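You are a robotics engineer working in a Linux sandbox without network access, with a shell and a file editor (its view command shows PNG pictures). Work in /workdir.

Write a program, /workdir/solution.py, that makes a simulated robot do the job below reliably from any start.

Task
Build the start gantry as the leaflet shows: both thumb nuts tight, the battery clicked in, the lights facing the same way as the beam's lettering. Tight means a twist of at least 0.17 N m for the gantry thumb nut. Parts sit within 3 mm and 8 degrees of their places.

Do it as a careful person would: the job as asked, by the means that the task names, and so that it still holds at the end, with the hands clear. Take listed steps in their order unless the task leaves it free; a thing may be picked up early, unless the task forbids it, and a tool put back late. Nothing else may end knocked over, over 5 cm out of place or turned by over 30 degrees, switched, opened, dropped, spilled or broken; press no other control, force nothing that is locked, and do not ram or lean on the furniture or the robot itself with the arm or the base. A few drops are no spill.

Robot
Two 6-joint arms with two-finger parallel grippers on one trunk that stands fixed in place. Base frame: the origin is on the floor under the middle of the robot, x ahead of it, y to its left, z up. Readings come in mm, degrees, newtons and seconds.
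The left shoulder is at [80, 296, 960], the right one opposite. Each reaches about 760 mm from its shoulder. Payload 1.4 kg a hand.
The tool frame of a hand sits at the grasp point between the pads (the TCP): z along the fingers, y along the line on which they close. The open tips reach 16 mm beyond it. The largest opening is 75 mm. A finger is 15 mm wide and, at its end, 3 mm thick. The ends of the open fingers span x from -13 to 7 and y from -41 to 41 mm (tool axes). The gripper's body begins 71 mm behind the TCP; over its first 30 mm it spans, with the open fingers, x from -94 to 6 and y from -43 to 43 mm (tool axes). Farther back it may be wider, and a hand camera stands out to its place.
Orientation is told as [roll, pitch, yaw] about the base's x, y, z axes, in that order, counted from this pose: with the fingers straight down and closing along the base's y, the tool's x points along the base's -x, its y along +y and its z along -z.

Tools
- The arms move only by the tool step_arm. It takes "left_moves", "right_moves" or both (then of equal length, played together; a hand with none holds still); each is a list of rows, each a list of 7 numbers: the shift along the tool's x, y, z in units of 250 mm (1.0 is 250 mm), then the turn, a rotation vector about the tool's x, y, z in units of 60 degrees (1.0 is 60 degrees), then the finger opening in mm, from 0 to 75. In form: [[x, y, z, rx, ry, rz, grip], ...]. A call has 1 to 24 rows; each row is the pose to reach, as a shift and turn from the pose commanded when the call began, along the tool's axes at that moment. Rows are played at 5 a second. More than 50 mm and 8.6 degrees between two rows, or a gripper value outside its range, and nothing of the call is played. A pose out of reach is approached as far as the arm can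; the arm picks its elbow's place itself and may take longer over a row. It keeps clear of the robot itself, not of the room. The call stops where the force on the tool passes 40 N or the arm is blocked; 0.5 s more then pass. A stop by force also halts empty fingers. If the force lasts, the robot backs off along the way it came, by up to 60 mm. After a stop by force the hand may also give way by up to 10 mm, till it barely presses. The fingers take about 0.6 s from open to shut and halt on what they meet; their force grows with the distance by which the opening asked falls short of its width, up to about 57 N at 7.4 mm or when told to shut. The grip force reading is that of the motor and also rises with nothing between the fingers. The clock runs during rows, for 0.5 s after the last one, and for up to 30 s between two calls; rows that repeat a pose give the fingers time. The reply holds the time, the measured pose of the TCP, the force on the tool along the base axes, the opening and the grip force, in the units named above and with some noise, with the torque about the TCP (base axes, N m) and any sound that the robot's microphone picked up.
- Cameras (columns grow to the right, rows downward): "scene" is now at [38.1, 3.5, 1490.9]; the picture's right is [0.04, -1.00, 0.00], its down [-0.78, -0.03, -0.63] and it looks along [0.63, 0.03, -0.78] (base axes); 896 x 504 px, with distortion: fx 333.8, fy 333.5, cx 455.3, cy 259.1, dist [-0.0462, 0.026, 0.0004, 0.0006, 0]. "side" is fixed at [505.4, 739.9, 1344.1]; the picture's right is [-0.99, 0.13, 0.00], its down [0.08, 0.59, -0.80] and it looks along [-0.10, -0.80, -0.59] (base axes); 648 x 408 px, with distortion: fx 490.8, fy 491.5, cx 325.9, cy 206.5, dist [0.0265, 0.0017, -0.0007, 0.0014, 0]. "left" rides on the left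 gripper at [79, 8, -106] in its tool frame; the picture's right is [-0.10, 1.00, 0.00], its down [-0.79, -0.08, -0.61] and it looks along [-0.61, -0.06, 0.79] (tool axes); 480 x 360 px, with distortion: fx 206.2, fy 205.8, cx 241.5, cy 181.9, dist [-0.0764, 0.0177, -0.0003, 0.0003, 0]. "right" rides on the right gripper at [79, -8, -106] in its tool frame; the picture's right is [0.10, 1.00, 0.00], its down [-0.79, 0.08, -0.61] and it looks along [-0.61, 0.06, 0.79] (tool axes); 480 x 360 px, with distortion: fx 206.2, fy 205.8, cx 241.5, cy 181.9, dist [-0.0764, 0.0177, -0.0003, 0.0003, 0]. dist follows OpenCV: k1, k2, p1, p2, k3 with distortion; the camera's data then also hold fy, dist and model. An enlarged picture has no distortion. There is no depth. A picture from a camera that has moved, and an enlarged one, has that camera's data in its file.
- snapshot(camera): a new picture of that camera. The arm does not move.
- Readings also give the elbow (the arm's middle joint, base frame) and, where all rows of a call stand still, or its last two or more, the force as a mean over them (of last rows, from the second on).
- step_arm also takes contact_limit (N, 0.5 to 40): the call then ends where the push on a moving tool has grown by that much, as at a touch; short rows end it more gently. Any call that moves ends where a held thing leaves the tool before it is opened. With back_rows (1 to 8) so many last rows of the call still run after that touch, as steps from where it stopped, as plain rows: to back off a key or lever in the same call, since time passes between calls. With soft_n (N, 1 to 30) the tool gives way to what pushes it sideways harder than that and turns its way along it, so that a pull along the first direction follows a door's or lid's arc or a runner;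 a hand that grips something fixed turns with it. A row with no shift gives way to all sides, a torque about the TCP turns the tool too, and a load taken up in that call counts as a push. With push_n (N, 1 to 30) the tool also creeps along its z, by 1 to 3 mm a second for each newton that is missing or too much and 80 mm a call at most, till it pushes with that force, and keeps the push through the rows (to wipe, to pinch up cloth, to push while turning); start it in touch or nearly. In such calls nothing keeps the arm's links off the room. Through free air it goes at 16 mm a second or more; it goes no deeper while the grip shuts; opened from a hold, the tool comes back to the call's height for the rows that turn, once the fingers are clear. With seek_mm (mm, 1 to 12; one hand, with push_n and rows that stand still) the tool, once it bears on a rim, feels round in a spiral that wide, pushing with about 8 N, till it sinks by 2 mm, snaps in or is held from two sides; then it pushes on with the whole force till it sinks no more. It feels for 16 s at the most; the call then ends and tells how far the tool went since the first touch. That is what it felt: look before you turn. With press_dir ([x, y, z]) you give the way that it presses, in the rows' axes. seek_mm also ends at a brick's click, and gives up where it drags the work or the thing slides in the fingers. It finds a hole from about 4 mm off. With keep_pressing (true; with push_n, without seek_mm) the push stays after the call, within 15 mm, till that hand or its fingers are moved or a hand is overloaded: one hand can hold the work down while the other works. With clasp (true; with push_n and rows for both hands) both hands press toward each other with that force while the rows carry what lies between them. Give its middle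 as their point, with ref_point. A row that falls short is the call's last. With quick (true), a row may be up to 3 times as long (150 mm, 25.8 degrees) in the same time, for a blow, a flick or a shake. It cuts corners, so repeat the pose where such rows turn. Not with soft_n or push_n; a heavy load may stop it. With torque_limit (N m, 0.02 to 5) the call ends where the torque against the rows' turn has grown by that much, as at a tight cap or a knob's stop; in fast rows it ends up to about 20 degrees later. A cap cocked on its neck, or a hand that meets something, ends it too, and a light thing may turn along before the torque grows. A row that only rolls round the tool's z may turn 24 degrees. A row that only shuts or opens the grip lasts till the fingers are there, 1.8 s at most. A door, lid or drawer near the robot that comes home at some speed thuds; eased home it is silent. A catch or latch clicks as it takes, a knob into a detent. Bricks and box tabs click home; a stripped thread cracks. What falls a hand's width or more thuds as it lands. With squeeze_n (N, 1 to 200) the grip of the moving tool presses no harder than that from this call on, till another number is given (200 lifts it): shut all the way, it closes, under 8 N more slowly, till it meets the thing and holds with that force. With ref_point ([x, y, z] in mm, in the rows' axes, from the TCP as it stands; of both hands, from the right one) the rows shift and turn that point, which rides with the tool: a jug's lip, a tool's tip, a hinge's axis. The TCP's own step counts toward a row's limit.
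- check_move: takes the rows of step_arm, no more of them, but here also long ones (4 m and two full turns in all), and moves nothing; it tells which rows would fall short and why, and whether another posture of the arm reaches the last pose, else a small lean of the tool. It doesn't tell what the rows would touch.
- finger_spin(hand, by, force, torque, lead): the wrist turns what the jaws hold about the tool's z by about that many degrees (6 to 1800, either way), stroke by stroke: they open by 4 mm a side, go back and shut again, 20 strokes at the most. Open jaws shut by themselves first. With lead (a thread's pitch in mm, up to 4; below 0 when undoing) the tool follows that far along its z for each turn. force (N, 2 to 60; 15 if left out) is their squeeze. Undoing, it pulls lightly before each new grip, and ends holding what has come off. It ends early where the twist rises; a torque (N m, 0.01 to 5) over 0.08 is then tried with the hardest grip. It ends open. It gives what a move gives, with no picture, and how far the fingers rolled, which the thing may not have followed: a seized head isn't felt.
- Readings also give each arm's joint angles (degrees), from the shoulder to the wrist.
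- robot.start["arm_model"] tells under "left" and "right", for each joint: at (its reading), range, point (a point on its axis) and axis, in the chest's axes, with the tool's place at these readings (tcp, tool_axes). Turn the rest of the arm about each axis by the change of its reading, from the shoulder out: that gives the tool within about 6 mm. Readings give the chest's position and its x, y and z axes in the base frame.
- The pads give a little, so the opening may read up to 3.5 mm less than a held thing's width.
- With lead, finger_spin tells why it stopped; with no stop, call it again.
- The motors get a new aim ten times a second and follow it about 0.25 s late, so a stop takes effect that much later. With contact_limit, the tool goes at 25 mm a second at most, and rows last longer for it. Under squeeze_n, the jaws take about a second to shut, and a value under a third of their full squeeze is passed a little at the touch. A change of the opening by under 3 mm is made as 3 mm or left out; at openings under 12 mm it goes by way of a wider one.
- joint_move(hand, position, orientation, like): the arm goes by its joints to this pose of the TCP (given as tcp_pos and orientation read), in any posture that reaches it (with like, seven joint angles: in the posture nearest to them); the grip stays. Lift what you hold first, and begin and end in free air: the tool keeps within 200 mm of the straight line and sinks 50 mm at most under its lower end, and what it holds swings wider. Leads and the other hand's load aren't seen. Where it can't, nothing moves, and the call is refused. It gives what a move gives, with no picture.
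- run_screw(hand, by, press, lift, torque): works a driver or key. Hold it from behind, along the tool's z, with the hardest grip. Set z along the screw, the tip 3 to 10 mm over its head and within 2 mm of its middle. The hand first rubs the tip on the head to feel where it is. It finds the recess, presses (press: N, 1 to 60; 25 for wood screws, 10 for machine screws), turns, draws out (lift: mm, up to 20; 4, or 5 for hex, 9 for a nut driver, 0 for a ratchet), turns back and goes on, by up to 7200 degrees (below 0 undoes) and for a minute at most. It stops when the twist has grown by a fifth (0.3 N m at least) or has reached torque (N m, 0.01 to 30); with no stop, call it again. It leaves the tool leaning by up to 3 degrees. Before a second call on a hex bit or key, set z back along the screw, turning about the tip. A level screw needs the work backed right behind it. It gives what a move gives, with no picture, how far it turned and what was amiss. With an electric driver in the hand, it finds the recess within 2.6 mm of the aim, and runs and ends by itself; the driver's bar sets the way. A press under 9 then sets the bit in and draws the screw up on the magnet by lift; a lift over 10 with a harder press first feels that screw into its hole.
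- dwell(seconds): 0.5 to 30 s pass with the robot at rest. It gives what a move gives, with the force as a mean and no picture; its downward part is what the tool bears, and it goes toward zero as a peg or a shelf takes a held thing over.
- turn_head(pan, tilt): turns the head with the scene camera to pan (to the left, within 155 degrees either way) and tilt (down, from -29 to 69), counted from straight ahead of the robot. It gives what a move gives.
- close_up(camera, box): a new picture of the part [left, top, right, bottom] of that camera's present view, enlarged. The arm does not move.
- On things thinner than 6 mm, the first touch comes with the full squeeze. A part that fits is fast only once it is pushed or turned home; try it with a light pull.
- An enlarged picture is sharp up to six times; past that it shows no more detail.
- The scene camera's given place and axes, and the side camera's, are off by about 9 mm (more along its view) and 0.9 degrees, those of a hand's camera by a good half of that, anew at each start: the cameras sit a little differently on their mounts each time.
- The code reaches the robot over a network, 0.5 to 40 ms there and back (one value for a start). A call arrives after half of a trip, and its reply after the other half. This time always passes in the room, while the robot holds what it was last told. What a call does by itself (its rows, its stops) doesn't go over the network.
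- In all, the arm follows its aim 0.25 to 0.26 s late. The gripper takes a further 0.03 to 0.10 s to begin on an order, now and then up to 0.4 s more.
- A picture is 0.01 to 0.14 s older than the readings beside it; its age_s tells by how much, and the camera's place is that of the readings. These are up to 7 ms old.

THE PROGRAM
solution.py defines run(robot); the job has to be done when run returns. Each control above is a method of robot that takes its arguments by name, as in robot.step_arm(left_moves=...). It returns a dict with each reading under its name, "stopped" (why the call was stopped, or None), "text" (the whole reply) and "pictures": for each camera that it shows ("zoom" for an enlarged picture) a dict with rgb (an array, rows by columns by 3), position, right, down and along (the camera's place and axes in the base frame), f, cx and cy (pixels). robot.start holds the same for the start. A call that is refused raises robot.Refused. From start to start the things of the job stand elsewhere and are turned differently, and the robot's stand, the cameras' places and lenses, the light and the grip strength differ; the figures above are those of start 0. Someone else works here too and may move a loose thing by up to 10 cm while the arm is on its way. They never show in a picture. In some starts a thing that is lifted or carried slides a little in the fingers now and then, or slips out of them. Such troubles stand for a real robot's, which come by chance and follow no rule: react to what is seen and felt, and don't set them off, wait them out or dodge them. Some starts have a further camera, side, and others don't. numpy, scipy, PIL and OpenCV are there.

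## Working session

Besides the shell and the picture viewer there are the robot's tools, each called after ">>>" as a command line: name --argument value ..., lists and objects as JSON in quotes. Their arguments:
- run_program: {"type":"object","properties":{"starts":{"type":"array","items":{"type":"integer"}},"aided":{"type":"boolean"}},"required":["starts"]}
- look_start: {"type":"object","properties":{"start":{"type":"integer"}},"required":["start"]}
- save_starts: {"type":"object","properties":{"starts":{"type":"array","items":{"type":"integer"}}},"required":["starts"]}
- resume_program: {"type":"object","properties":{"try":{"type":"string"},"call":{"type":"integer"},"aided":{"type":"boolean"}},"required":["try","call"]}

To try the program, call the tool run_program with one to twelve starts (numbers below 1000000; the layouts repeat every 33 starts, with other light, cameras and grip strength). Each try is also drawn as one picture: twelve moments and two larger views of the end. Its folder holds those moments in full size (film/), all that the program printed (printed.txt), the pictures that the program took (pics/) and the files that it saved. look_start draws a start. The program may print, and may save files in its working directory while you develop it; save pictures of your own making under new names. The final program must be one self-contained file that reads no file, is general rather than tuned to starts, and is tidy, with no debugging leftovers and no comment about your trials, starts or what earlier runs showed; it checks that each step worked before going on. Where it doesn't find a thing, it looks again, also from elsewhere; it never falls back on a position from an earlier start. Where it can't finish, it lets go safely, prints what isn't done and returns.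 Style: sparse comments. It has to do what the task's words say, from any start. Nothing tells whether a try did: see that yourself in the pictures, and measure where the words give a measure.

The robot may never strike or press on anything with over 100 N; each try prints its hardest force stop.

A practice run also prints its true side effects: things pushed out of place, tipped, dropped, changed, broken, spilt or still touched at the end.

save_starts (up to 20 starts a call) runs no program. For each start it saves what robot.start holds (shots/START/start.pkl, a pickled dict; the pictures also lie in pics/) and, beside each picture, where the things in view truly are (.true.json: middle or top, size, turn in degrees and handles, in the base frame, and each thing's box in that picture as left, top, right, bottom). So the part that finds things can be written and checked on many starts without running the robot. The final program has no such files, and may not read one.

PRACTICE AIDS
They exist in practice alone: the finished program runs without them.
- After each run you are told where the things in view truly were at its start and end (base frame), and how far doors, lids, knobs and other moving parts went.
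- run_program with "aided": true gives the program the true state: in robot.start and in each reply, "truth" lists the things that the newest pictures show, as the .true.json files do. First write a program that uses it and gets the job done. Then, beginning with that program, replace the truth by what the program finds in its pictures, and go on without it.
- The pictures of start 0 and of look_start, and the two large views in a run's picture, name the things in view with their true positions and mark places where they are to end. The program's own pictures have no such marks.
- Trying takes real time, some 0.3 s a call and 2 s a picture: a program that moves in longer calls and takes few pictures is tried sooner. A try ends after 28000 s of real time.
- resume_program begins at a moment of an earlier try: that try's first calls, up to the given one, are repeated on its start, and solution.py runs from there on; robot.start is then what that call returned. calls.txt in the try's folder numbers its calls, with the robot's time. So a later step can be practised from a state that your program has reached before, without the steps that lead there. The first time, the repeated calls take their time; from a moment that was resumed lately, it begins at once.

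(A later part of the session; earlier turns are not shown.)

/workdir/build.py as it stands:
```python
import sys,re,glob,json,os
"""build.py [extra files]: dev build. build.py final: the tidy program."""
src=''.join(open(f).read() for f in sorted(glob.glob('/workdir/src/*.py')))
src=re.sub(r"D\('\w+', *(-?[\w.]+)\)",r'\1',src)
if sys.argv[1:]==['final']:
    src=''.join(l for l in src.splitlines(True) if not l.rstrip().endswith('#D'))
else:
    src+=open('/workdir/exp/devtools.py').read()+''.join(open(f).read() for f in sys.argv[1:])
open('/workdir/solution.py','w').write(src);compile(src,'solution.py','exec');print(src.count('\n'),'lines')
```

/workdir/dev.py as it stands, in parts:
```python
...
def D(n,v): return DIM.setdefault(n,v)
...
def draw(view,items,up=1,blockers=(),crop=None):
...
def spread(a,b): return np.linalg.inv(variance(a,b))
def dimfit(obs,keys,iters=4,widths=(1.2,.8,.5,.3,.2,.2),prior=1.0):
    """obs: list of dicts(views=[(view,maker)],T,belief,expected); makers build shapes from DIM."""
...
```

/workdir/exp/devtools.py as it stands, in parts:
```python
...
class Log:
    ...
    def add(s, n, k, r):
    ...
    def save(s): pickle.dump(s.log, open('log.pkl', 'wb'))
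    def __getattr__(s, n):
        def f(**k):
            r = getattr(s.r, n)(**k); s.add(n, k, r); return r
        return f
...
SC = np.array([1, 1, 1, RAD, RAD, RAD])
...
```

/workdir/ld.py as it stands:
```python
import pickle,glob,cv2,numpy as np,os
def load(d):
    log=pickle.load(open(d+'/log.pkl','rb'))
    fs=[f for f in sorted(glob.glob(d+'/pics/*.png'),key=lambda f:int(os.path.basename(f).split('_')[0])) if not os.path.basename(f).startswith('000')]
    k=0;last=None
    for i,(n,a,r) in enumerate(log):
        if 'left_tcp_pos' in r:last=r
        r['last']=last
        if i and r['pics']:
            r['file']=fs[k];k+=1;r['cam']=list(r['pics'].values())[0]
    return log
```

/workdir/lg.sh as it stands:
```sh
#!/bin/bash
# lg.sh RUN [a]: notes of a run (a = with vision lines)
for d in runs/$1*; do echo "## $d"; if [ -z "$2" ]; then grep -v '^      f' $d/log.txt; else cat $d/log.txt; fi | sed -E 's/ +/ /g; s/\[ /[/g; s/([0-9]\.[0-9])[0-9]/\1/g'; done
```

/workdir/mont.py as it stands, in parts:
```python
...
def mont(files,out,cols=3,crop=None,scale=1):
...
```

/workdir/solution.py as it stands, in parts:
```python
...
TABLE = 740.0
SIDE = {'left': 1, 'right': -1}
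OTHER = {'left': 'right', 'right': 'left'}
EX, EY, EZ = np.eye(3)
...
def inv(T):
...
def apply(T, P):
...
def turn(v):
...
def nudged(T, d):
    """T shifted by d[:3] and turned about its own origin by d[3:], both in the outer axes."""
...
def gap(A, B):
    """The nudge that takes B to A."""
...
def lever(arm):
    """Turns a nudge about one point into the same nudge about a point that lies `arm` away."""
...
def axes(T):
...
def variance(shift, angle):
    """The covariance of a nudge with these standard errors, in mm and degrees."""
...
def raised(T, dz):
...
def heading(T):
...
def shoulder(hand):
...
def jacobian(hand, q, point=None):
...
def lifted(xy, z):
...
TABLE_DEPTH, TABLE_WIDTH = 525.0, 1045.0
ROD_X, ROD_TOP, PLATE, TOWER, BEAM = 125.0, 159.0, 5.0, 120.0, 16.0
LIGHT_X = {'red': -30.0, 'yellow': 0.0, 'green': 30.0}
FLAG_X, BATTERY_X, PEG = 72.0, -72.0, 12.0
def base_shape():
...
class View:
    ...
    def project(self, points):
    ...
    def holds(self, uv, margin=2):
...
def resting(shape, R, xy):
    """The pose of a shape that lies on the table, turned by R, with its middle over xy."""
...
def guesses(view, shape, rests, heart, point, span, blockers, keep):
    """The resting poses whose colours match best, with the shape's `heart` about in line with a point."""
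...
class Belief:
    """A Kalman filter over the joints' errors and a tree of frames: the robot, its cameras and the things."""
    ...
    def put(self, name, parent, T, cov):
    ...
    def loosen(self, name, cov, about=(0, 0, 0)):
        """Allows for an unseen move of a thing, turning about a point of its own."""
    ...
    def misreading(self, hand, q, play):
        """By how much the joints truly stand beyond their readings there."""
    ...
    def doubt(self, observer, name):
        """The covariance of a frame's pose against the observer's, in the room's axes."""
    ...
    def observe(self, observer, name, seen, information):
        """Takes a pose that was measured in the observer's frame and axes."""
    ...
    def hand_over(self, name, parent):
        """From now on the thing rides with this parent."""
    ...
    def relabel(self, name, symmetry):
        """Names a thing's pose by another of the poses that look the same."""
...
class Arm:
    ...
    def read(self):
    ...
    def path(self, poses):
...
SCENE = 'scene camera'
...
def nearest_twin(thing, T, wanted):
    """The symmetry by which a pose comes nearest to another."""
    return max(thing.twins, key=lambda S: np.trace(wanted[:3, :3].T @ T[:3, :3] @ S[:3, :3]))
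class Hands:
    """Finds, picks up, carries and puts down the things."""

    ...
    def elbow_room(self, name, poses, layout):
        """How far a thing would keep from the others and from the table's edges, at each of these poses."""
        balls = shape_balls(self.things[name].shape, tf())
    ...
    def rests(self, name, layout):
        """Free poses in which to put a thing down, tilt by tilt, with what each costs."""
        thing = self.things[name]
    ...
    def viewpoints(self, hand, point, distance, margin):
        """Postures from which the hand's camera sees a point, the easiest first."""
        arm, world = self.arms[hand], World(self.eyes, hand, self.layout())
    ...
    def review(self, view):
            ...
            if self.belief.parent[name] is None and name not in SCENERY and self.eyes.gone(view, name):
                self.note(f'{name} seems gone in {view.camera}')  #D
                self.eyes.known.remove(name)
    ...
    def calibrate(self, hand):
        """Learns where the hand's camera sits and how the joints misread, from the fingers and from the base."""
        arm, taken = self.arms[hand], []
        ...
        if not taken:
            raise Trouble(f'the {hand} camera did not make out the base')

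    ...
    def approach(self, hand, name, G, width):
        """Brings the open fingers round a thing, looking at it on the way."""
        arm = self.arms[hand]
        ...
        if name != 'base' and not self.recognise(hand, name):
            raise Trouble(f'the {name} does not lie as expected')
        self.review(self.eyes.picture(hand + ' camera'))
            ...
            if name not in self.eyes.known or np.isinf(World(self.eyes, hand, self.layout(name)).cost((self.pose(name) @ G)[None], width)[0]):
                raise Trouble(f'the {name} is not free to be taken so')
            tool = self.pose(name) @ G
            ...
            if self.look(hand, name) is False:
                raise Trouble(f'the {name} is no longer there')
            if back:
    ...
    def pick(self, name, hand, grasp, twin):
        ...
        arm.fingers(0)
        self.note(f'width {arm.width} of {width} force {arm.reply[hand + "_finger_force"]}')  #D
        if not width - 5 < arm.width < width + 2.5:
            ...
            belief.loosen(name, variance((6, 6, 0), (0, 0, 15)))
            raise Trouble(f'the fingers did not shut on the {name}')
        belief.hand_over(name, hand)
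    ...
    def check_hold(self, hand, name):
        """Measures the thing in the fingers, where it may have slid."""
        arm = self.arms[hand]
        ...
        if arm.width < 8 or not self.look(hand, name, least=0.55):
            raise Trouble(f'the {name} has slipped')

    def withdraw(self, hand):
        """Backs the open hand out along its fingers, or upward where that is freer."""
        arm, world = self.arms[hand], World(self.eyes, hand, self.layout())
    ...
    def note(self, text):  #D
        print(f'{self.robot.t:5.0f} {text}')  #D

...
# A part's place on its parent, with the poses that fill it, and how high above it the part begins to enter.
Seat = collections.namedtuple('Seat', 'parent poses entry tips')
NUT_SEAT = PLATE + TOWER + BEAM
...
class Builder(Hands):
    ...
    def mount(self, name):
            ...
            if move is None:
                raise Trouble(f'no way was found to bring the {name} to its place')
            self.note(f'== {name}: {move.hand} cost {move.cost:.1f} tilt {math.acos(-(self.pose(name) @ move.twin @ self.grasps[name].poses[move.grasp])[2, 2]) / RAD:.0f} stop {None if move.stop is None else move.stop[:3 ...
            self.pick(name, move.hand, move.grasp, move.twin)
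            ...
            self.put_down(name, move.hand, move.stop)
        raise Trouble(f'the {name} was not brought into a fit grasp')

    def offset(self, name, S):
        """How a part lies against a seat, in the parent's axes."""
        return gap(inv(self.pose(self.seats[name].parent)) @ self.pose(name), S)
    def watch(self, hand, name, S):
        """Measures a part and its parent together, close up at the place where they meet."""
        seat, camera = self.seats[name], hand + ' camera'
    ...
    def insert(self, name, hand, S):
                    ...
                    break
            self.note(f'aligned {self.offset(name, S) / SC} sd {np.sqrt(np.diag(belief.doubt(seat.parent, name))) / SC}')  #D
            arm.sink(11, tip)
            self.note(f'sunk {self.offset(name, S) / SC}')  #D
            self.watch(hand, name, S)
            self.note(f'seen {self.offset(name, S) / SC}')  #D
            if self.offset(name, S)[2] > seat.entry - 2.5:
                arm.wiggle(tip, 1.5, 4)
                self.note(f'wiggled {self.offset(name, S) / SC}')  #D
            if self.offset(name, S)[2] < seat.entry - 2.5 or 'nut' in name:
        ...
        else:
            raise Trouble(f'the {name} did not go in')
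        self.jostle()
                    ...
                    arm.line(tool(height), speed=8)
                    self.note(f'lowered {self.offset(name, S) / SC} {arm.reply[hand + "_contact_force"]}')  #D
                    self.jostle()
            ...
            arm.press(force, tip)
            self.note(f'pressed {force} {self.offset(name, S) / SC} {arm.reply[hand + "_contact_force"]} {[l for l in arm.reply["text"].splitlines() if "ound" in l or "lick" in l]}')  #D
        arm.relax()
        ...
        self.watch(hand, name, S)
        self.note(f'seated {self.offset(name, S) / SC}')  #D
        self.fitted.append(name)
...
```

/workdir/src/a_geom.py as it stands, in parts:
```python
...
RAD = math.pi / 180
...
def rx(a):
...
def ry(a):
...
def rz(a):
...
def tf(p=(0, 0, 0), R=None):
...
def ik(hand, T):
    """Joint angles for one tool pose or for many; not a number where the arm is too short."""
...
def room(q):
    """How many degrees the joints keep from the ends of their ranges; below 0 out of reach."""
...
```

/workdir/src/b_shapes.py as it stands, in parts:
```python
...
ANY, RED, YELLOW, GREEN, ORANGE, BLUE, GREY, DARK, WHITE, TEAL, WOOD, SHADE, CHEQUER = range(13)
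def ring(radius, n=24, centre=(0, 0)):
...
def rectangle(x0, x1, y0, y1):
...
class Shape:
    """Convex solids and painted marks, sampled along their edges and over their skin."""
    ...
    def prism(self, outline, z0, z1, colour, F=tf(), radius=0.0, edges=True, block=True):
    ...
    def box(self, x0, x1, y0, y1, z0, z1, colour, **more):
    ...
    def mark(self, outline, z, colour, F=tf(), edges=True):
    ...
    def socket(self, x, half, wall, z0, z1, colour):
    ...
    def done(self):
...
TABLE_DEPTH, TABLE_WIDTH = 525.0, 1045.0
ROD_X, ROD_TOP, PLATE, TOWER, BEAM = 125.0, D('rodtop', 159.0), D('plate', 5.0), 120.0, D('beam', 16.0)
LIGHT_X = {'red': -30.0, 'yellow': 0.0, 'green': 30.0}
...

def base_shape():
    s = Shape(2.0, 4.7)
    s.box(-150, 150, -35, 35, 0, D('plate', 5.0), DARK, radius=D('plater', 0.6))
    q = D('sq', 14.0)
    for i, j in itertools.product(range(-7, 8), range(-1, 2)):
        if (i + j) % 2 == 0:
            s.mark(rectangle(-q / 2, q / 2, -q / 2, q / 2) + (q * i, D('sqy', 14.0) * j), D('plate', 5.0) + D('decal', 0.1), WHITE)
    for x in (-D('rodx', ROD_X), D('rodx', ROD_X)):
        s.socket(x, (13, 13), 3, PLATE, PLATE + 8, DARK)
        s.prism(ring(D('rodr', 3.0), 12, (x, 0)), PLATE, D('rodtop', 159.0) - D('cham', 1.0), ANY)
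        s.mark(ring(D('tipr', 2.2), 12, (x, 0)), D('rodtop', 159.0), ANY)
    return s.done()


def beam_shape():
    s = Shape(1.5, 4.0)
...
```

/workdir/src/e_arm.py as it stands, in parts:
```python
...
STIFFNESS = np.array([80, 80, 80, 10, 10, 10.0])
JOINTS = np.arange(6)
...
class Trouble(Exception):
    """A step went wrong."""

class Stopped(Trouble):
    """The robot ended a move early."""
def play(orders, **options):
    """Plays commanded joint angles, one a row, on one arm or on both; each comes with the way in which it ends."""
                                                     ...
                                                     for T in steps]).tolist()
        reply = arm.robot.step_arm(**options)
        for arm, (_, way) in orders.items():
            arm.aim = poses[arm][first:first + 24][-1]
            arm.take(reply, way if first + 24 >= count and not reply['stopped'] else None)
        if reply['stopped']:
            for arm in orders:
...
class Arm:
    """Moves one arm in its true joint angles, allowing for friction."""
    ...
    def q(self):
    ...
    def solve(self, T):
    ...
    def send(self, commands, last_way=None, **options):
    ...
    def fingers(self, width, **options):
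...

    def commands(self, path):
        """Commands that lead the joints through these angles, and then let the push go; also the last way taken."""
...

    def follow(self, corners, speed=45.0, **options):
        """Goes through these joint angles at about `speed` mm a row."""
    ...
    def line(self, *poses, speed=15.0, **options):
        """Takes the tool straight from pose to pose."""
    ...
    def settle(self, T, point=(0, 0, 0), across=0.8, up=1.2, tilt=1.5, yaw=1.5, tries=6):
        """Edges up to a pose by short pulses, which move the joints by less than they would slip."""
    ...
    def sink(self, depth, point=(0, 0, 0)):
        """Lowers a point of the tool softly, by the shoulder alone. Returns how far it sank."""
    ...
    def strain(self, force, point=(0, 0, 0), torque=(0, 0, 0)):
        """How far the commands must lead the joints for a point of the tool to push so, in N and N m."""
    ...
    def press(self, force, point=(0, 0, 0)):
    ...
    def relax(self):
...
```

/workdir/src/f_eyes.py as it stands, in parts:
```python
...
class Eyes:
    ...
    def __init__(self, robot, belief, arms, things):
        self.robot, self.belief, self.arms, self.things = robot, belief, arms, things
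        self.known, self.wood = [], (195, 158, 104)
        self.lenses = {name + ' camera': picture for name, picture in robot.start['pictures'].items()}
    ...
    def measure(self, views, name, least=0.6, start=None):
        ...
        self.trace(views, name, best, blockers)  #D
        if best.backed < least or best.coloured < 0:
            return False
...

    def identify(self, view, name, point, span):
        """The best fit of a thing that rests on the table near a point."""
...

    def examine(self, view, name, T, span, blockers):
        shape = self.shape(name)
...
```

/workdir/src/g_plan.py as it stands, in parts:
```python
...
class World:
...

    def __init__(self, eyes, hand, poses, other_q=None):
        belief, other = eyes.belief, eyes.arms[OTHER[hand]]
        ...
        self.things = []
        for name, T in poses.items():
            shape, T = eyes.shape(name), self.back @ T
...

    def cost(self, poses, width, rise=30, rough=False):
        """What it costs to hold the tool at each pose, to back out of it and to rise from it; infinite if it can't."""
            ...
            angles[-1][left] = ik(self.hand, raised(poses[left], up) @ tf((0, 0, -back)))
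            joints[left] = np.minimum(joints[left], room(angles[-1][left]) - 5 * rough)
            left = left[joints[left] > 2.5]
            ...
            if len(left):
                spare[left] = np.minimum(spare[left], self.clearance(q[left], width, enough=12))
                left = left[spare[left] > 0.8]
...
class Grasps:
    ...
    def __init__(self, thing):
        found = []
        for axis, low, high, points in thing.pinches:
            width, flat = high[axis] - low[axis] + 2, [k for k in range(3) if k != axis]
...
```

```bash
cd /workdir && ./lg.sh 015_start7 a | awk '/== tower 1/{p=1} p' | cut -c1-150
```

```text
 48 [44] == tower 1: left cost 1.3 tilt 30 stop None
 f028 46 t50 left tower 1 b0.8 c0.9 L241 [-0.1 4.9 -3. 0.7 -0.9 -0.2] id
 f029 46 t50 left tower 1 b0.8 c0.9 L243 [-1.7 4.6 -3. 0.5 -0.1 -0.1]
 f030 49 t53 left tower 1 b0.8 c0.9 L252 [-0.2 0.6 -1.1 0.3 0.1 0.1]
 f031 51 t54 left tower 1 b0.8 c0.7 L253 [-0.8 -0.2 -0.7 0.2 0.2 0.1]
 56 [52] grasp off [0.1 -0.2 -0.1 -0.4 0.2 -0.1]
 58 [54] width 23.5 of 24 force 60.1
 f032 56 t60 left tower 1 b0.8 c0.7 L253 [0.4 1.9 -0.1 1. 0.2 -0.3]
 f033 58 t62 left tower 1 b0.7 c0.2 L253 [-0. -0.1 -0. -0. 0.1 0.2]
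 f034 59 t62 left base b0.8 c0.7 L1475 [0.8 -0.8 0.3 -0.1 0.2 0.1]
 f035 61 t64 left tower 1 b0.7 c0.2 L253 [-0. -0. -0. 0. 0. 0.1]
 f036 62 t64 left base b0.8 c0.8 L1547 [-0.5 0.8 -0.8 0.1 0.2 0.1]
 f037 67 t68 left tower 1 b0.7 c0.2 L253 [-0. -0.1 0. -0. 0. 0.1]
 f038 68 t68 left base b0.8 c0.8 L1437 [-0.1 -0. -0.1 -0. 0.1 0.1]
 70 [70] aligned [-0.5 0.7 156.8 0.1 -0.0 -0.4] sd [0.4 0.3 0.3 0.0 0.1 0.3]
 71 [71] sunk [-0.0 0.9 146.1 1.3 -0.7 -0.3]
 f039 72 t71 left tower 1 b0.7 c0.2 L253 [-0.1 -0.1 0. -0. 0. 0.1]
 f040 73 t71 left base b0.8 c0.7 L1661 [-0.2 0.2 -0.1 0. 0.1 0. ]
 71 [73] seen [-0.2 0.8 146.3 1.2 -0.6 -0.4 ]
 74 [74] lowered [0.4 1.1 87.3 0.4 -0.1 0.1] [2.3, -1.2, -0.9]
 f041 75 t74 left tower 1 b0.7 c0.4 L253 [0. -0.1 0. -0. -0.1 0.1]
 f042 76 t74 left base b0.8 c0.8 L2105 [-0.8 0.5 0.1 -0. 0.1 -0.1]
 77 [77] lowered [0.4 0.1 14.4 0.1 -0.1 -0.1] [0.2, -1.1, 0.3]
 f043 78 t77 left tower 1 b0.7 c0.6 L242 [-0.2 -0.1 0. -0.1 0. -0. ]
 f044 79 t77 left base b0.8 c0.8 L2733 [1.4 0.6 0.6 -0.2 0. 0.2]
 79 [80] lowered [-0.6 0. 0.8 0.0 -0.1 -0.1] [0.4, 0.2, 0.5]
 f045 81 t79 left tower 1 b0.7 c0.7 L212 [-0. -0.1 -0. -0.1 0. -0. ]
 f046 82 t79 left base b0.8 c0.8 L2701 [-0.7 -1.1 0.6 0.1 0.1 -0.2]
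 81 [83] pressed 6 [0.7 0.8 -0.4 0.2 -0.2 0.0] [1.0, -0.4, 4.7] []
 f047 88 t86 left tower 1 b0.7 c0.7 L211 [-0.9 -0.2 0.4 0.1 0.4 -0.8]
 f048 89 t86 left base b0.8 c0.8 L2965 [0.3 -0.5 0.3 -0.1 -0.1 -0.1]
 86 [89] seated [0.3 0.3 0.2 -0.0 -0.1 -0.7]
 86 [89] == tower 2: left cost 1.5 tilt 60 stop None
 f049 91 t88 left tower 2 b0.3 c0.2 L267 [-4.2 -5.5 -2.4 -0.6 -1.1 66.5] id
 f050 91 t88 left tower 2 b0.7 c0.3 L250 [0.8 -2.2 -3.1 -0.2 0.5 -0.3]
 f051 94 t91 left tower 2 b0.6 c0.0 L233 [-0. 2.5 -2.4 0.2 0.3 -0. ]
 f052 98 t94 left tower 2 b0.6 c-0.0 L227 [-0.2 1. -3.5 0.2 0.4 -0.1]
 94 [98] TROUBLE the tower 2 is no longer there
 94 [98] == beam: left cost 4.1 tilt 15 stop None
 f053 101 t104 left beam b0.8 c0.9 L728 [0.2 -0.8 -1.1 -0.2 0.6 0.1] id
 f054 101 t104 left beam b0.8 c0.9 L728 [0.3 -0.6 -0.8 -0.1 0. 0. ]
 f055 104 t107 left beam b0.8 c0.9 L552 [-0. -2.1 1.1 -0.5 0.1 -0.3]
 f056 107 t110 left beam b0.8 c0.9 L475 [0.1 -1. 0.6 -0.3 0.1 -0.2]
 112 [109] grasp off [0.4 0.3 0.0 0.2 0.1 0.2]
 114 [111] width 25.4 of 26 force 60.3
 f057 113 t116 left beam b0.8 c0.9 L480 [-0.3 -0.3 -0.2 -0.3 0.5 0.3]
 f058 115 t121 left beam b0.8 c0.9 L480 [-0.2 -0. 0. -0. 0.5 -0. ]
 f059 116 t121 left base b0.8 c0.7 L203 [1.6 -0.8 0.7 -0.1 -0.2 -0.3]
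 f060 118 t122 left beam b0.8 c0.9 L471 [-0.1 -0. 0.1 -0.3 0.4 0. ]
 f061 119 t122 left base b0.7 c0.9 L557 [0.4 0.1 0.5 0. -0.1 0. ]
 f062 126 t128 left beam b0.8 c0.9 L469 [-0. -0.1 0. -0.2 0.3 0. ]
 f063 127 t128 left base b0.7 c0.8 L394 [0.9 0.5 -0.1 0.1 -0.1 -0.2]
 129 [128] aligned [-0.1 0.2 36.3 0.3 0.2 -0.4] sd [0.3 0.6 0.5 0.1 0.3 0.1]
 131 [129] sunk [-0.1 0.1 31.3 0.7 -0.0 -0.4]
 f064 130 t131 left beam b0.8 c0.9 L470 [-0. -0. 0. -0.1 0.2 0. ]
 f065 131 t131 left base b0.7 c0.8 L391 [-0.4 0.4 -0.4 0.1 0.1 0. ]
 131 [131] seen [-0.2 -0.1 31.6 0.6 0.0 -0.4]
 136 [132] wiggled [0.7 0.5 18.8 1.7 -0.8 -0.2 ]
 137 [133] lowered [0.5 -0.0 4.2 0.6 -0.3 0.1] [-0.1, 0.4, -1.6]
 f066 134 t137 left beam b0.8 c0.9 L469 [-0. -0. 0. -0.3 0.1 0. ]
 f067 135 t137 left base b0.6 c0.9 L538 [-0. 0. 0.6 0. -0.1 -0. ]
 138 [136] lowered [0.8 0.1 -1.5 0.3 -0.3 0.1] [5.4, -4.2, 1.9]
 f068 137 t138 left beam b0.8 c0.9 L470 [-0. -0.1 0. -0.1 0.1 0. ]
 f069 138 t138 left base b0.7 c0.9 L531 [-0.2 0. 0.5 0. -0.1 0.1]
 140 [139] pressed 6 [0.8 0.4 -2.2 0.4 -0.4 -0. ] [2.5, -3.4, 6.0] []
 f070 144 t145 left beam b0.8 c0.9 L646 [-1.5 0.5 -7.8 3.8 2.3 0. ]
 f071 145 t145 left base b0.8 c0.7 L989 [0.3 -1.3 -0.1 0. 0.1 -0. ]
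 145 [145] seated [1.2 0.7 -7.3 1.2 -3.7 0.0]
 145 [145] TROUBLE no way was found to bring the nut 1 to its place
 145 [145] == nut 2: left cost 3.2 tilt 0 stop None
 f072 148 t155 left nut 2 b0.7 c0.9 L155 [-2.3 -0.4 2. 0.5 0.5 -72.6] id
 f073 148 t155 left nut 2 b0.7 c0.9 L155 [-2. 0.2 -0.1 0. 0.3 -1.4]
 f074 151 t158 left nut 2 b0.7 c0.9 L156 [0.1 0.5 0.9 0. -0.1 1.3]
 f075 153 t159 left nut 2 b0.7 c0.9 L156 [-0.7 -0.8 0.3 -0. -0. 1.1]
 160 [154] grasp off [0.1 -0.4 0.1 0.1 0.1 0.3]
 162 [156] width 24.3 of 25.2 force 60.3
 f076 158 t164 left nut 2 b0.7 c0.8 L151 [0.3 0.9 -1.5 1.7 -0.5 -0.1]
 f077 160 t170 left nut 2 b0.6 c0.8 L150 [-0.1 -0.3 0.3 -0.5 0.1 0.1]
 f078 161 t170 left base b0.8 c0.5 L471 [-0.1 -0.4 0.3 -0.1 -0. 0. ]
 f079 163 t172 left nut 2 b0.6 c0.8 L148 [-0. -0.2 0.3 -0.3 -0.1 0. ]
 f080 164 t172 left base b0.8 c0.4 L434 [-0.1 -0.1 0.2 -0. 0. 0. ]
 f081 166 t173 left nut 2 b0.6 c0.8 L149 [-0. -0.2 0.3 -0.3 -0.1 0. ]
 f082 167 t173 left base b0.8 c0.4 L436 [0.7 0. 0.4 -0. -0.1 0. ]
 173 [167] aligned [-0.0 -0.0 20.2 0.3 0.2 -0.0] sd [0.2 0.3 0.4 0.3 0.2 0.5]
 174 [168] sunk [0.4 0.8 14.2 1.2 0.0 -0.0]
 f083 169 t174 left nut 2 b0.6 c0.7 L148 [0. -0.1 0.2 -0.2 -0. -0.1]
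 f084 170 t174 left base b0.8 c0.5 L430 [-0.6 0.1 -0.3 0. 0.1 0. ]
 174 [170] seen [0.3 0.5 14.4 1.1 0.0 -0.0]
 177 [171] turned 64 [-0.3 -0.7 17.6 -0.5 -0.5 -63.8 ] [-2.2, 1.1, -1.0] [-0.0, 0.0, 0.0] []
 f085 173 t178 left nut 2 b0.6 c0.7 L156 [-0. 0.9 -11.9 -1.5 -0.7 0.1]
 f086 174 t178 left base b0.8 c0.8 L1991 [-0.3 0.7 0.3 0.2 -0. 0.2]
 178 [174] nut 64 [0.0 -1.6 5.6 -1.9 0.5 -63.8]
 182 [175] back [-0.7 -3.3 -2.0 0.3 0.1 -0.5]
 189 [179] turned 144 [-0.4 -1.5 21.3 -0.4 -0.3 -63.4] [-1.6, -0.3, 0.7] [-0.0, -0.0, 0.0] []
 f087 181 t190 left nut 2 b0.6 c0.7 L156 [-0.4 0.5 -15.6 -1.2 -0.7 0.4]
 f088 182 t190 left base b0.8 c0.8 L1969 [-0.5 0.2 0.5 0.1 -0. -0. ]
 190 [182] nut 144 [0.1 -1.6 5.6 -1.6 0.3 -63.1]
```

```bash
cd /workdir && for s in 17 28 9; do ./lg.sh 015_start$s a | awk '/== tower 2/{p=1} p' | grep -v 'base b' | cut -c1-110 | head -32; echo; done; python3 mont.py 4 0.66 runs/015_start7/f0{35,41,49,52,60,65,82,85}_*.jpg
```

```text
 94 [97] == tower 2: left cost 1.5 tilt 60 stop None
 f053 99 t97 left tower 2 b0.6 c0.4 L273 [5. -1.3 -4.6 -0. -1.9 -0.2] id
 f054 99 t97 left tower 2 b0.6 c0.4 L264 [0.3 -1.4 -1.5 -0.1 0.2 -0.2]
 f055 102 t100 left tower 2 b0.6 c0.0 L249 [0.3 2.1 -1. 0.1 0.2 0.2]
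 f056 104 t101 left tower 2 b0.6 c-0.0 L244 [-0.1 0.5 -0.5 0. 0.2 0. ]
 101 [104] TROUBLE the tower 2 is no longer there
 101 [104] TROUBLE no way was found to bring the beam to its place

 86 [88] == tower 2: left cost 1.5 tilt 60 stop None
 f049 90 t89 left tower 2 b0.6 c0.4 L263 [3.3 -3.5 -4.2 -0.5 -1. -0.8] id
 f050 90 t89 left tower 2 b0.6 c0.4 L279 [-1.3 -2.6 -1.2 -0.3 0.3 -0.1]
 f051 93 t92 left tower 2 b0.7 c0.0 L269 [0.7 0.9 -0.3 0.1 -0. 0.1]
 f052 95 t94 left tower 2 b0.6 c0.0 L240 [-0.4 0.1 -2.7 0.1 0.4 0.1]
 95 [96] grasp off [-0.7 -0.0 0.3 0.2 -0.0 0.1]
 97 [98] width 23.5 of 24 force 52.5
 f053 100 t99 left tower 2 b0.6 c0.0 L269 [1.1 -1.1 2.2 -0.6 -0.2 0. ]
 f054 103 t106 left tower 2 b0.6 c-0.1 L266 [1.4 -0.3 2.2 -0.2 -0.8 -0.1]
 f055 104 t106 left tower 2 b0.6 c-0.0 L268 [2.7 -0.6 -1.8 -0.3 -1.8 -0.4]
 106 [104] TROUBLE the tower 2 has slipped

 86 [86] == tower 2: left cost 1.5 tilt 45 stop None
 f051 88 t89 left tower 2 b0.7 c0.4 L271 [1.2 -1.1 -3.1 -0.4 -0.5 89.9] id
 f052 88 t89 left tower 2 b0.7 c0.4 L271 [1.1 -1. -3.2 0.1 -0.2 -0.2]
 f053 91 t92 left tower 2 b0.7 c0.3 L253 [0.5 2.1 -1.5 0.1 0. 0. ]
 f054 95 t95 left tower 2 b0.7 c0.2 L258 [0.4 1. -0.4 0. -0.1 -0.2]
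 99 [99] grasp off [0.1 0.4 -0.8 -0. 0.0 0.2]
 101 [101] width 23.6 of 24 force 49.5
 f055 103 t103 left tower 2 b0.7 c0.3 L257 [-0.2 0.9 0.4 0.7 0.3 -0.1]
 f056 105 t109 left tower 2 b0.7 c0.4 L256 [-0.3 -3.1 -3.4 -1.7 0.2 -0.1]
 f058 108 t110 left tower 2 b0.7 c0.4 L256 [-0.2 -0.2 -0.1 0. 0.1 0. ]
 f060 116 t116 left tower 2 b0.7 c0.4 L256 [-0.1 -0.1 -0.1 -0.1 0.1 -0. ]
 122 [123] aligned [0.3 1.3 154.9 -0.8 0.5 0.2] sd [0.7 0.7 0.7 0.2 0.1 0.4]
 124 [124] sunk [-0.2 1.3 148.9 -0.5 0.4 0.1]
 f062 125 t124 left tower 2 b0.7 c0.4 L256 [-0.1 -0.1 -0.1 -0. 0. -0. ]
 124 [126] seen [-0.2 1.3 148.9 -0.5 0.4 0.1]
 126 [127] lowered [0.2 0.9 77.2 0.2 -0.4 -0.2] [0.5, -0.4, -2.0]
 f064 128 t126 left tower 2 b0.7 c0.5 L256 [0.1 -0.3 -0. -0.1 -0.1 0. ]
 129 [130] lowered [1.5 -0.0 14.4 -0.0 -0.1 -0.0] [-1.1, 0.5, -0.2]
 f066 131 t129 left tower 2 b0.7 c0.5 L256 [0.1 -0. -0.2 0.1 -0.1 0. ]
 131 [133] lowered [0.8 -0.1 3.0 0.0 -0.0 -0.0] [1.0, -0.8, -0.2]
 f068 134 t131 left tower 2 b0.7 c0.5 L229 [0.1 0. -0.1 -0. -0.1 0. ]
 133 [136] pressed 6 [2.3 1.4 -0.7 0.3 -0.4 -0.0] [-1.1, -0.5, 3.8] []
 f070 141 t138 left tower 2 b0.8 c0.5 L218 [-1.1 0.3 0.6 1. 0. 0.1]
 138 [142] seated [0.3 0.2 -0.0 -0.0 -0.0 0.0]
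 138 [142] == beam: right cost 5.5 tilt 15 stop [511.5 -340. 753. ]
 f072 145 t148 right beam b0.8 c0.7 L700 [3.9 0.9 -13.1 -114.5 -56.6 -126.6] id
 148 [145] TROUBLE the beam does not lie as expected
```

View /workdir/v/m.png

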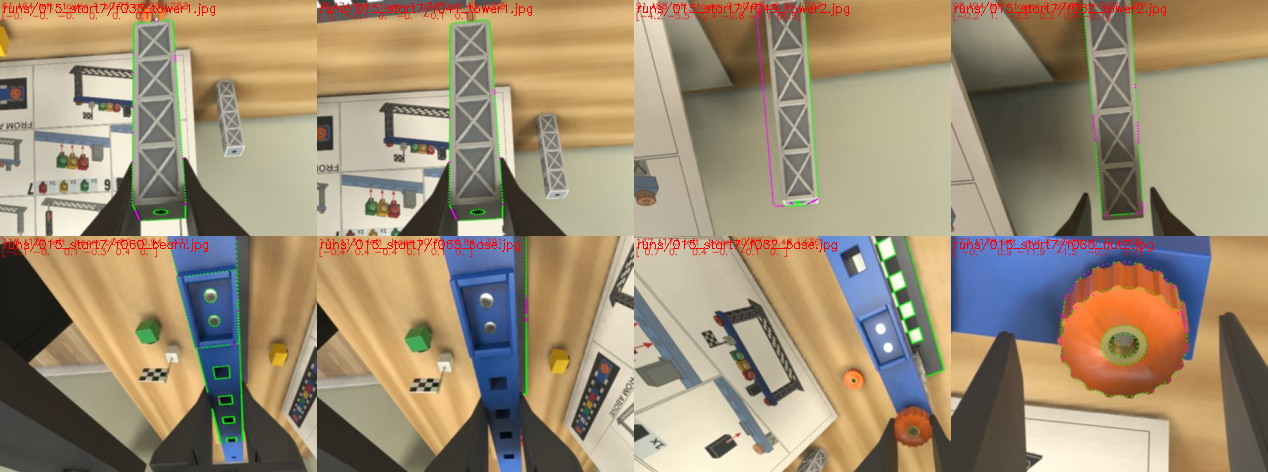

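```bash
cd /workdir && cat > replay.py <<'E'
"""Replays a run's logged replies against its own solution.py (or the current one): rp(dir, hook)"""
import pickle,glob,os,sys,cv2,numpy as np,tempfile
from ld import load
class End(BaseException): pass
class Replay:
    class Refused(Exception): pass
    def __init__(s,d,upto=None):
        s.d=os.path.abspath(d);s.l=load(s.d);s.i=0;s.upto=upto or len(s.l)-1
        s.start=dict(s.l[0][2]);s.start['pictures']={c:dict(p,rgb=cv2.imread(f'{s.d}/pics/000_{c}.png')[...,::-1].copy()) for c,p in s.start['pics'].items()}
    def __getattr__(s,n):
        def f(**k):
            s.i+=1
            if s.i>s.upto or s.l[s.i][0]!=n: raise End(f'{s.i} {n}')
            r=dict(s.l[s.i][2]);r.pop('last',0)
            if 'refused' in r: raise s.Refused(r['refused'])
            r['pictures']={c:dict(p,rgb=cv2.imread(r['file'])[...,::-1].copy()) for c,p in r['pics'].items()}
            return r
        return f
def rp(d,hook=None,upto=None,code=None):
    r=Replay(d,upto);g={'__name__':'x'};src=open(code or d+'/solution.py').read();exec(compile(src,'solution.py','exec'),g)
    g['Log'].save=lambda s:None
    for c in ('Hands',):
        init=g[c].__init__
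        def keep(s,*a,init=init): g['J']=s;init(s,*a)
        g[c].__init__=keep
    if hook: hook(g)
    here=os.getcwd();os.makedirs('/workdir/v/rp',exist_ok=True);os.chdir('/workdir/v/rp');[os.remove(f) for f in glob.glob('*')]
    try: g['run'](r)
    except End as e: print('replay ended at',e)
    finally: os.chdir(here)
    return g
E
cat > t19.py <<'E'
from dev import *
from replay import rp
obs=[]
def hook(g):
    def tr(self,views,name,best,blockers,tried=()):
        if name=='base' and views[0].camera!=SCENE and best.backed>.72 and best.length>1200:
            v=views[0];v.maps={};obs.append(dict(views=[(v,base_shape)],T=best.pose,expected=best.pose,belief=spread(5,2),blockers=[b for b in blockers if not hasattr(b[0],'radii')]))
    g['Eyes'].trace=tr
for d in ('runs/015_start7','runs/015_start9','runs/013_start31','runs/013_start27'): rp(d,hook)
print(len(obs));obs=obs[::2];base_shape()
dimfit(obs,['rodtop','plate','rodx','rodr','tipr','cham','sq','sqy','decal'],widths=(1.2,1.2,.8,.5,.3,.2),prior=2)
ims=[]
for o in obs:
    v=o['views'][0][0]
    for x in (-125,125):
        uv,dep=v.project(apply(o['T'],(x,0,155)))
        if v.holds(uv,20)[0] and v.f/dep[0]>1.3:
            im=draw(v,[(base_shape(),o['T'])],5,o['blockers']);u,w=(uv[0]*5).astype(int);ims.append(im[w-100:w+100,u-100:u+100])
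mont(ims[:12],'v/m.png',6)
E
time python3 t19.py
```

```text
tower 2 the tower 2 is no longer there
nut 1 no way was found to bring the nut 1 to its place
Traceback (most recent call last):
  File "solution.py", line 2061, in run
    try: j.mount(name)
         ~~~~~~~^^^^^^
  File "solution.py", line 1916, in mount
    return self.insert(name, move.hand, self.free_seats(name)[cost.argmin()])
           ~~~~~~~~~~~^^^^^^^^^^^^^^^^^^^^^^^^^^^^^^^^^^^^^^^^^^^^^^^^^^^^^^^
  File "solution.py", line 1964, in insert
    return self.screw(name, hand, S)
           ~~~~~~~~~~^^^^^^^^^^^^^^^
  File "solution.py", line 2007, in screw
    arm.send(*arm.commands(path[31:hi + 1]))
              ~~~~~~~~~~~~^^^^^^^^^^^^^^^^^
  File "solution.py", line 934, in commands
    return commands + commands[-1:] * 2 + [wanted], way
                                           ^^^^^^
UnboundLocalError: cannot access local variable 'wanted' where it is not associated with a value

cpu 18.456138588
beam the beam does not lie as expected
cpu 18.688972420000002
cpu 10.006572088999995
cpu 14.653937554000002
51
rodtop 157.45(0.16)  plate 4.92(0.07)  rodx 125.23(0.05)  rodr 2.90(0.01)  tipr 2.07(0.10)  cham 0.39(0.14)  sq 14.04(0.01)  sqy 14.06(0.02)  decal 0.40(0.04) | backed [0.81 0.8  0.85 0.86 0.86 0.86 0.83 0.82 0.83 0.81 0.85 0.87 0.87 0.84 0.84 0.87 0.84 0.83 0.79 0.81 0.82 0.74 0.78 0.82 0.77 0.82]
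real	0m56.883s
user	1m11.795s
sys	0m0.964s
```

View /workdir/v/m.png

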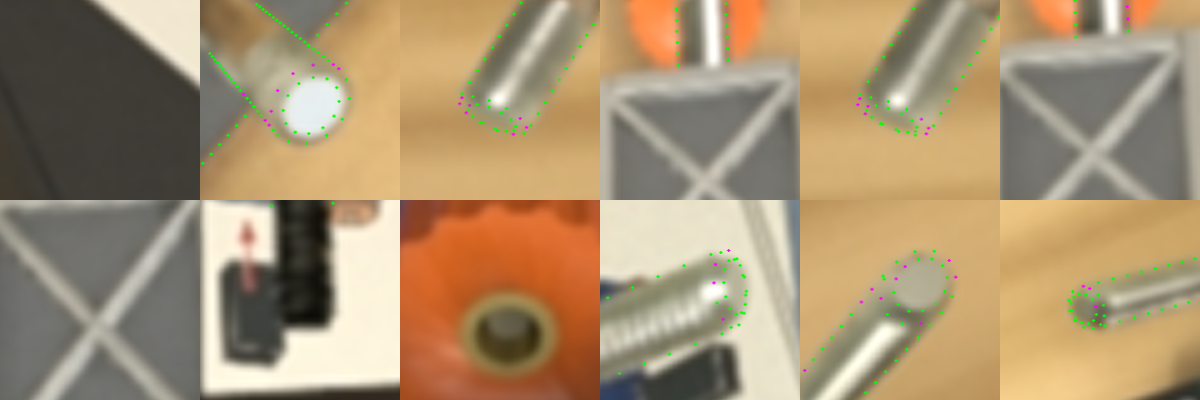

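```bash
cd /workdir && python3 - <<'E'
p='/workdir/src/b_shapes.py';s=open(p).read()
s=s.replace("125.0, D('rodtop', 159.0), D('plate', 5.0), 120.0, D('beam', 16.0)","125.0, 159.0, 6.8, 120.0, 16.0")
old=s[s.index("def base_shape"):s.index("def beam_shape")]
new='''def base_shape():
    s = Shape(2.0, 4.7)
    s.box(-149.7, 149.7, -34.9, 34.9, PLATE - 4.9, PLATE, DARK, radius=0.6)
    s.box(-140, 140, -25, 25, 0, PLATE - 4.9, ANY, edges=False)
    for i, j in itertools.product(range(-7, 8), range(-1, 2)):
        if (i + j) % 2 == 0:
            s.mark(rectangle(-7, 7, -7, 7) + (14 * i, 14 * j), PLATE + 0.4, WHITE)
    for x in (-ROD_X, ROD_X):
        s.socket(x, (13, 13), 3, PLATE, PLATE + 8, DARK)
        s.prism(ring(2.95, 12, (x, 0)), PLATE, ROD_TOP - 0.7, ANY)
        s.mark(ring(2.1, 12, (x, 0)), ROD_TOP, ANY)
    return s.done()


'''
s=s.replace(old,new);open(p,'w').write(s)
p='/workdir/src/f_eyes.py';s=open(p).read()
s=s.replace("if best.backed < least or best.coloured < 0:","if best.backed < least or best.coloured < -0.35:")
open(p,'w').write(s)
E
cat > t20.py <<'E'
from dev import *
ang=np.arange(-180,181,4.)
for r in range(300,481,15):
    T=np.array([tf((60+r,300,907),rz(a*RAD)@ry(math.pi)) for a in ang]);q=ik('left',T);ok=room(q)>2
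    print(r,''.join('#' if k else '.' for k in ok),ok.sum()*4, q[45]/RAD)
print('beam-y pinch (along world x), best room by lean, for centre at x (y=0)')
for x in range(340,481,20):
    out=[]
    for lean in (0,15,30,45,60):
        out.append(max(room(ik('left',tf((x,0,z),rx(-lean*RAD)@rz(a*RAD)@ry(math.pi))) ) for a in (90,-90) for z in (945,)))
    print(x,np.array(out).round())
E
python3 t20.py
```

```text
300 ................###########################################################................ 236 [ 0.   17.66 10.86 61.48  0.   -0.  ]
315 ................###########################################################................ 236 [ 0.   20.83  6.57 62.61  0.   -0.  ]
330 ................###########################################################................ 236 [ 0.   24.04  2.03 63.93  0.   -0.  ]
345 ................###########################################################................ 236 [ 0.   27.33 -2.78 65.45  0.   -0.  ]
360 ................###########################################################................ 236 [ 0.   30.73 -7.93 67.2   0.   -0.  ]
375 ................###########################################################................ 236 [  0.    34.27 -13.48  69.21   0.    -0.  ]
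390 ................###########################################################................ 236 [  0.    38.02 -19.56  71.54   0.    -0.  ]
405 ................###########################################################................ 236 [  0.    42.08 -26.35  74.27   0.    -0.  ]
420 ................###########################################################................ 236 [  0.    46.6  -34.19  77.58   0.    -0.  ]
435 ................###########################################################................ 236 [  0.    51.98 -43.83  81.85   0.    -0.  ]
450 ................#################.........................#################................ 136 [  0.    59.49 -57.92  88.43   0.    -0.  ]
465 ................###########.....................................###########................ 88 [ 0. nan nan nan  0. -0.]
480 ................######...............................................######................ 48 [ 0. nan nan nan  0. -0.]
beam-y pinch (along world x), best room by lean, for centre at x (y=0)
340 [ 2. 20. 36. 50. 37.]
360 [-1. 17. 34. 49. 36.]
380 [-6. 15. 32. 48. 35.]
400 [-13.  12.  29.  46.  34.]
420 [-11.   7.  26.  43.  33.]
440 [-10.   1.  22.  40.  32.]
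460 [-9. -5. 18. 37. 32.]
480 [-99.  -4.  12.  33.  31.]
```

```bash
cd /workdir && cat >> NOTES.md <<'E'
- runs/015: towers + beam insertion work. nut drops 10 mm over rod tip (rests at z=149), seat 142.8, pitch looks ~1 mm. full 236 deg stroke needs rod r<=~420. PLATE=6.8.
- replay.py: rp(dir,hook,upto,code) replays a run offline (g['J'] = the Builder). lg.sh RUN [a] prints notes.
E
python3 - <<'E'
p='/workdir/src/g_plan.py';s=open(p).read()
s=s.replace("def __init__(self, eyes, hand, poses, other_q=None):","def __init__(self, eyes, hand, layout, other_q=None):")
s=s.replace("for name, T in poses.items():","for name, T in layout:")
s=s.replace("def cost(self, poses, width, rise=30, rough=False):","def cost(self, poses, width, rise=30, rough=False, slack=0):")
s=s.replace("room(angles[-1][left]) - 5 * rough)","room(angles[-1][left]) - 5 * rough + slack)")
s=s.replace("self.clearance(q[left], width, enough=12))","self.clearance(q[left], width, enough=12) + slack)")
open(p,'w').write(s)

p='/workdir/src/e_arm.py';s=open(p).read()
s=s.replace("""        reply = arm.robot.step_arm(**options)
""","""        try:
            reply = arm.robot.step_arm(**options)
        except arm.robot.Refused as refusal:
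            raise Trouble(f'a move was refused: {refusal}') from None
""")
old=s[s.index("    def commands(self, path):"):s.index("    def follow(self")]
new='''    def commands(self, path, force=0.0):
        """Commands that lead the joints through these angles, and then let the push go; also the last way taken.

        On the way the tool bears up, or below 0 down, with that force."""
        commands, here, way = [], self.q, np.zeros(6)
        for q in path:
            way = np.where(way * (q - here) > 0, way + q - here, q - here)
            sense = np.clip(way / (0.25 * RAD), -1, 1)
            wanted = q - self.belief.misreading(self.hand, q, sense)
            if force:
                wanted += jacobian(self.hand, q)[2] * force / 1000 / STIFFNESS
            commands.append(wanted + sense * self.trail[(sense > 0).astype(int), JOINTS])
            here = q
        return commands + commands[-1:] * 2 + [wanted], way

'''
s=s.replace(old,new)
open(p,'w').write(s)

p='/workdir/src/f_eyes.py';s=open(p).read()
s=s.replace("self.known, self.wood = [], (195, 158, 104)","self.known, self.phantoms, self.wood = [], [], (195, 158, 104)")
s=s.replace("""        found = []
        while len(found) < count""","""        for other, point in self.phantoms:
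            if other[:-1] == name[:-1] and view.camera == SCENE:
                best[np.linalg.norm((spots - point)[:, :2], axis=1) < 20] *= 0.1
        found = []
        while len(found) < count""")
open(p,'w').write(s)
E
cat > src/h_job.py <<'E'


# ---------------------------------------------------------------- handling

PARKED = {hand: np.array([22 * side, -25, 30, 70, 0, 0]) * RAD for hand, side in SIDE.items()}
GAZE = np.array([-math.sin(25 * RAD), 0, math.cos(25 * RAD)])
SCENERY = ('leaflet', 'rack')
FIRM = 200


def backed_off(T, distance):
    return T @ tf((0, 0, -distance))


def nearest_twin(thing, T, wanted):
    """The symmetry by which a pose comes nearest to another."""
    return max(thing.twins, key=lambda S: np.trace(wanted[:3, :3].T @ T[:3, :3] @ S[:3, :3]))


class Hands:
    """Finds, picks up, carries and puts down the things."""

    def __init__(self, robot):
        self.robot, self.belief, self.things = robot, Belief(), all_things()
        self.arms = {hand: Arm(robot, self.belief, hand) for hand in SIDE}
        self.eyes = Eyes(robot, self.belief, self.arms, self.things)
        self.grasps = {name: Grasps(thing) for name, thing in self.things.items() if thing.pinches}
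        self.balls = {name: shape_balls(thing.shape, tf()) for name, thing in self.things.items()}

    def pose(self, name):
        return self.belief.pose(name)

    def held(self, hand):
        return next((name for name in self.eyes.known if self.belief.parent[name] == hand), None)

    def loose(self):
        return [name for name in self.eyes.known if name in self.grasps and self.belief.parent[name] is None]

    def layout(self, *without):
        return [(name, self.pose(name)) for name in self.eyes.known
                if name not in without and self.belief.parent[name] not in SIDE]

    def world(self, hand, *without):
        return World(self.eyes, hand, self.layout(*without))

    def worlds(self, layout):
        return {hand: World(self.eyes, hand, layout, PARKED[OTHER[hand]]) for hand in SIDE}

    def elbow_room(self, name, poses, layout, edges=True):
        """How far a thing would keep from the others and from the table's edges, at each of these poses."""
        balls = self.balls[name]
        P = balls[:, :3] @ poses[:, :3, :3].swapaxes(1, 2) + poses[:, None, :3, 3]
        x, y, _ = np.moveaxis(apply(inv(self.pose('table')), P), -1, 0)
        spare = np.min([-x - 20, x + TABLE_DEPTH, y - 20, TABLE_WIDTH - y - 20], axis=0) + (0 if edges else 1e3)
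        for other, T in layout:
            for B, half in self.things[other].shape.blocks:
                spare = np.minimum(spare, block_distance(P, T @ B, half))
        return (spare - balls[:, 3]).min(1)

    def rests(self, name, layout):
        """Free poses in which to put a thing down, tilt by tilt, with what each costs."""
        thing = self.things[name]
        grid = lifted(list(itertools.product(range(240, 561, 20), range(-440, 441, 20))), 0)
        remote = np.hypot(grid[:, 0] - 380, np.maximum(abs(grid[:, 1]) - 60, 0) / 2)
        for (R, period), tippy in zip(thing.rests, thing.tippy):
            poses, costs = [], []
            for yaw in range(0, period, 30) if tippy < np.inf else ():
                options = np.tile(resting(thing.shape, rz(yaw * RAD) @ R, (0, 0)), (len(grid), 1, 1))
                options[:, :3, 3] += grid
                if not yaw or np.ptp((thing.shape.corners @ R.T)[:, :2], axis=0).max() > 42:
                    spare = self.elbow_room(name, options, layout)
                merit = np.where(spare > 20, np.minimum(spare, 80) - 0.4 * remote, -np.inf)
                for _ in range(12):
                    if merit.max() > -np.inf:
                        k = merit.argmax()
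                        poses.append(options[k])
                        costs.append(tippy + 10 / spare[k])
                        merit[np.linalg.norm(grid - grid[k], axis=1) < 75] = -np.inf
            if poses:
                yield np.array(poses), costs

    def travel(self, hand, q, width=None):
        arm, name = self.arms[hand], self.held(hand)
        load = shape_balls(self.things[name].shape, self.belief.local[name]) if name else np.zeros((0, 4))
        path = self.world(hand).route(arm.q, q, max(arm.width, width or 0), load)
        if width:
            arm.grip = float(width)
        arm.follow(path, 36 if name else 45)

    def park(self, hand):
        if abs(self.arms[hand].q - PARKED[hand]).max() > 8 * RAD:
            self.travel(hand, PARKED[hand])

    def look(self, hand, name, least=0.6):
        camera = hand + ' camera'
        view = self.eyes.picture(camera, self.eyes.corners(name), 6 + 3 * self.eyes.spread(camera, name))
        return self.eyes.measure([view], name, least)

    def viewpoints(self, hand, point, distance, margin):
        """Postures from which the hand's camera sees a point, the easiest first."""
        arm, world = self.arms[hand], self.world(hand)
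        poses = np.array([tf(point, rz(way * RAD) @ ry(lean * RAD) @ rz(roll * RAD) @ OVER)
                          for way in range(0, 360, 30) for lean in (10, 30, 50) for roll in range(0, 360, 30)])
        poses = poses @ tf(-MOUNT - distance * GAZE)
        q = arm.solve(poses)
        cameras = (poses @ tf(MOUNT))[:, :3, 3]
        good = (room(q) > 6) & (cameras[:, 2] - point[2] > 0.6 * distance)
        good[good] = world.clearance(q[good], arm.width, enough=margin + 1) > margin if good.any() else []
        for name, T in self.layout():
            good[good] = ~self.things[name].shape.hides(apply(inv(T), cameras[good]), apply(inv(T), point + (0, 0, 25)))
        return sorted(q[good], key=lambda q: abs(q - arm.q) @ JOINT_ARMS + 2000 / room(q))

    def missing(self):
        return [name for name in self.things if name not in self.eyes.known]

    def review(self, view):
        """Forgets the things that a picture shows to be gone, and searches it for all that are missing."""
        for name in self.loose():
            if self.eyes.gone(view, name):
                self.note(f'{name} seems gone in {view.camera}')  #D
                self.eyes.known.remove(name)
        for name in self.missing():
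            if view.camera == SCENE or name in self.grasps:
                self.eyes.find(view, name)

    def survey(self):
        self.review(self.eyes.overview())

    def search(self, wanted):
        """Looks for missing things: with the head's camera, and then with the hands' from place to place."""
        for hand in SIDE:
            self.park(hand)
        self.survey()
        places = [np.array([x, y, TABLE]) for y in (130, 380, -130, -380) for x in (540, 330)]
        while places and set(wanted) & set(self.missing()):
            last = [self.pose(name)[:3, 3] for name in wanted if name in self.missing() and name in self.belief.local]
            point = places.pop(int(cdist(places, last).min(1).argmin()) if last else 0)
            hand = 'left' if point[1] > 0 else 'right'
            self.park(OTHER[hand])
            for q in self.viewpoints(hand, point, 320, 45)[:1]:
                self.travel(hand, q, 60)
                self.look(hand, 'base', 0.68)
                self.review(self.eyes.picture(hand + ' camera'))

    def calibrate(self, hand):
        """Learns where the hand's camera sits and how the joints misread, from the fingers and from the base."""
        arm, taken = self.arms[hand], []
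        self.park(OTHER[hand])
        for along in (40, 0, 80, 40, 0):
            point = self.pose('base')[:3, 3] + (0, along * SIDE[hand], 10)
            options = self.viewpoints(hand, point, 290, 20 if taken else 45)[:25]
            if options:
                self.travel(hand, max(options, key=lambda q: min([abs(q - t)[2:].sum() for t in taken], default=0)), 60)
                self.eyes.check_fingers(hand)
                if self.look(hand, 'base', least=0.68):
                    taken.append(arm.q)
            if len(taken) == 3:
                return
        if not taken:
            raise Trouble(f'the {hand} camera did not make out the base')

    def recognise(self, hand, name):
        """Makes sure of how a loose thing lies, from close by. Returns whether it lies about as believed."""
        thing, camera, before = self.things[name], hand + ' camera', self.pose(name)
        span = 6 + 2.5 * self.eyes.spread(camera, name)
        view = self.eyes.picture(camera, self.eyes.corners(name), span + 10)
        seen = self.eyes.identify(view, name, apply(before, thing.spine.mean(0)), span, before)
        seen = seen._replace(pose=seen.pose @ nearest_twin(thing, seen.pose, before))
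        good = seen.backed > 0.62 and seen.coloured > 0.1
        if good and np.linalg.norm(gap(seen.pose, before)[3:]) > 25 * RAD:
            self.eyes.lay(camera, name, seen)
            return False
        found = self.eyes.measure([view], name, start=seen.pose if good else None)
        if found is False:
            self.eyes.known.remove(name)
            if not self.eyes.find(self.eyes.picture(camera), name):
                self.eyes.phantoms.append((name, apply(before, thing.shape.centre)))
        return found is not False

    def approach(self, hand, name, G, width):
        """Brings the open fingers round a thing, looking at it on the way."""
        arm, world, tool = self.arms[hand], self.world(hand), self.pose(name) @ G
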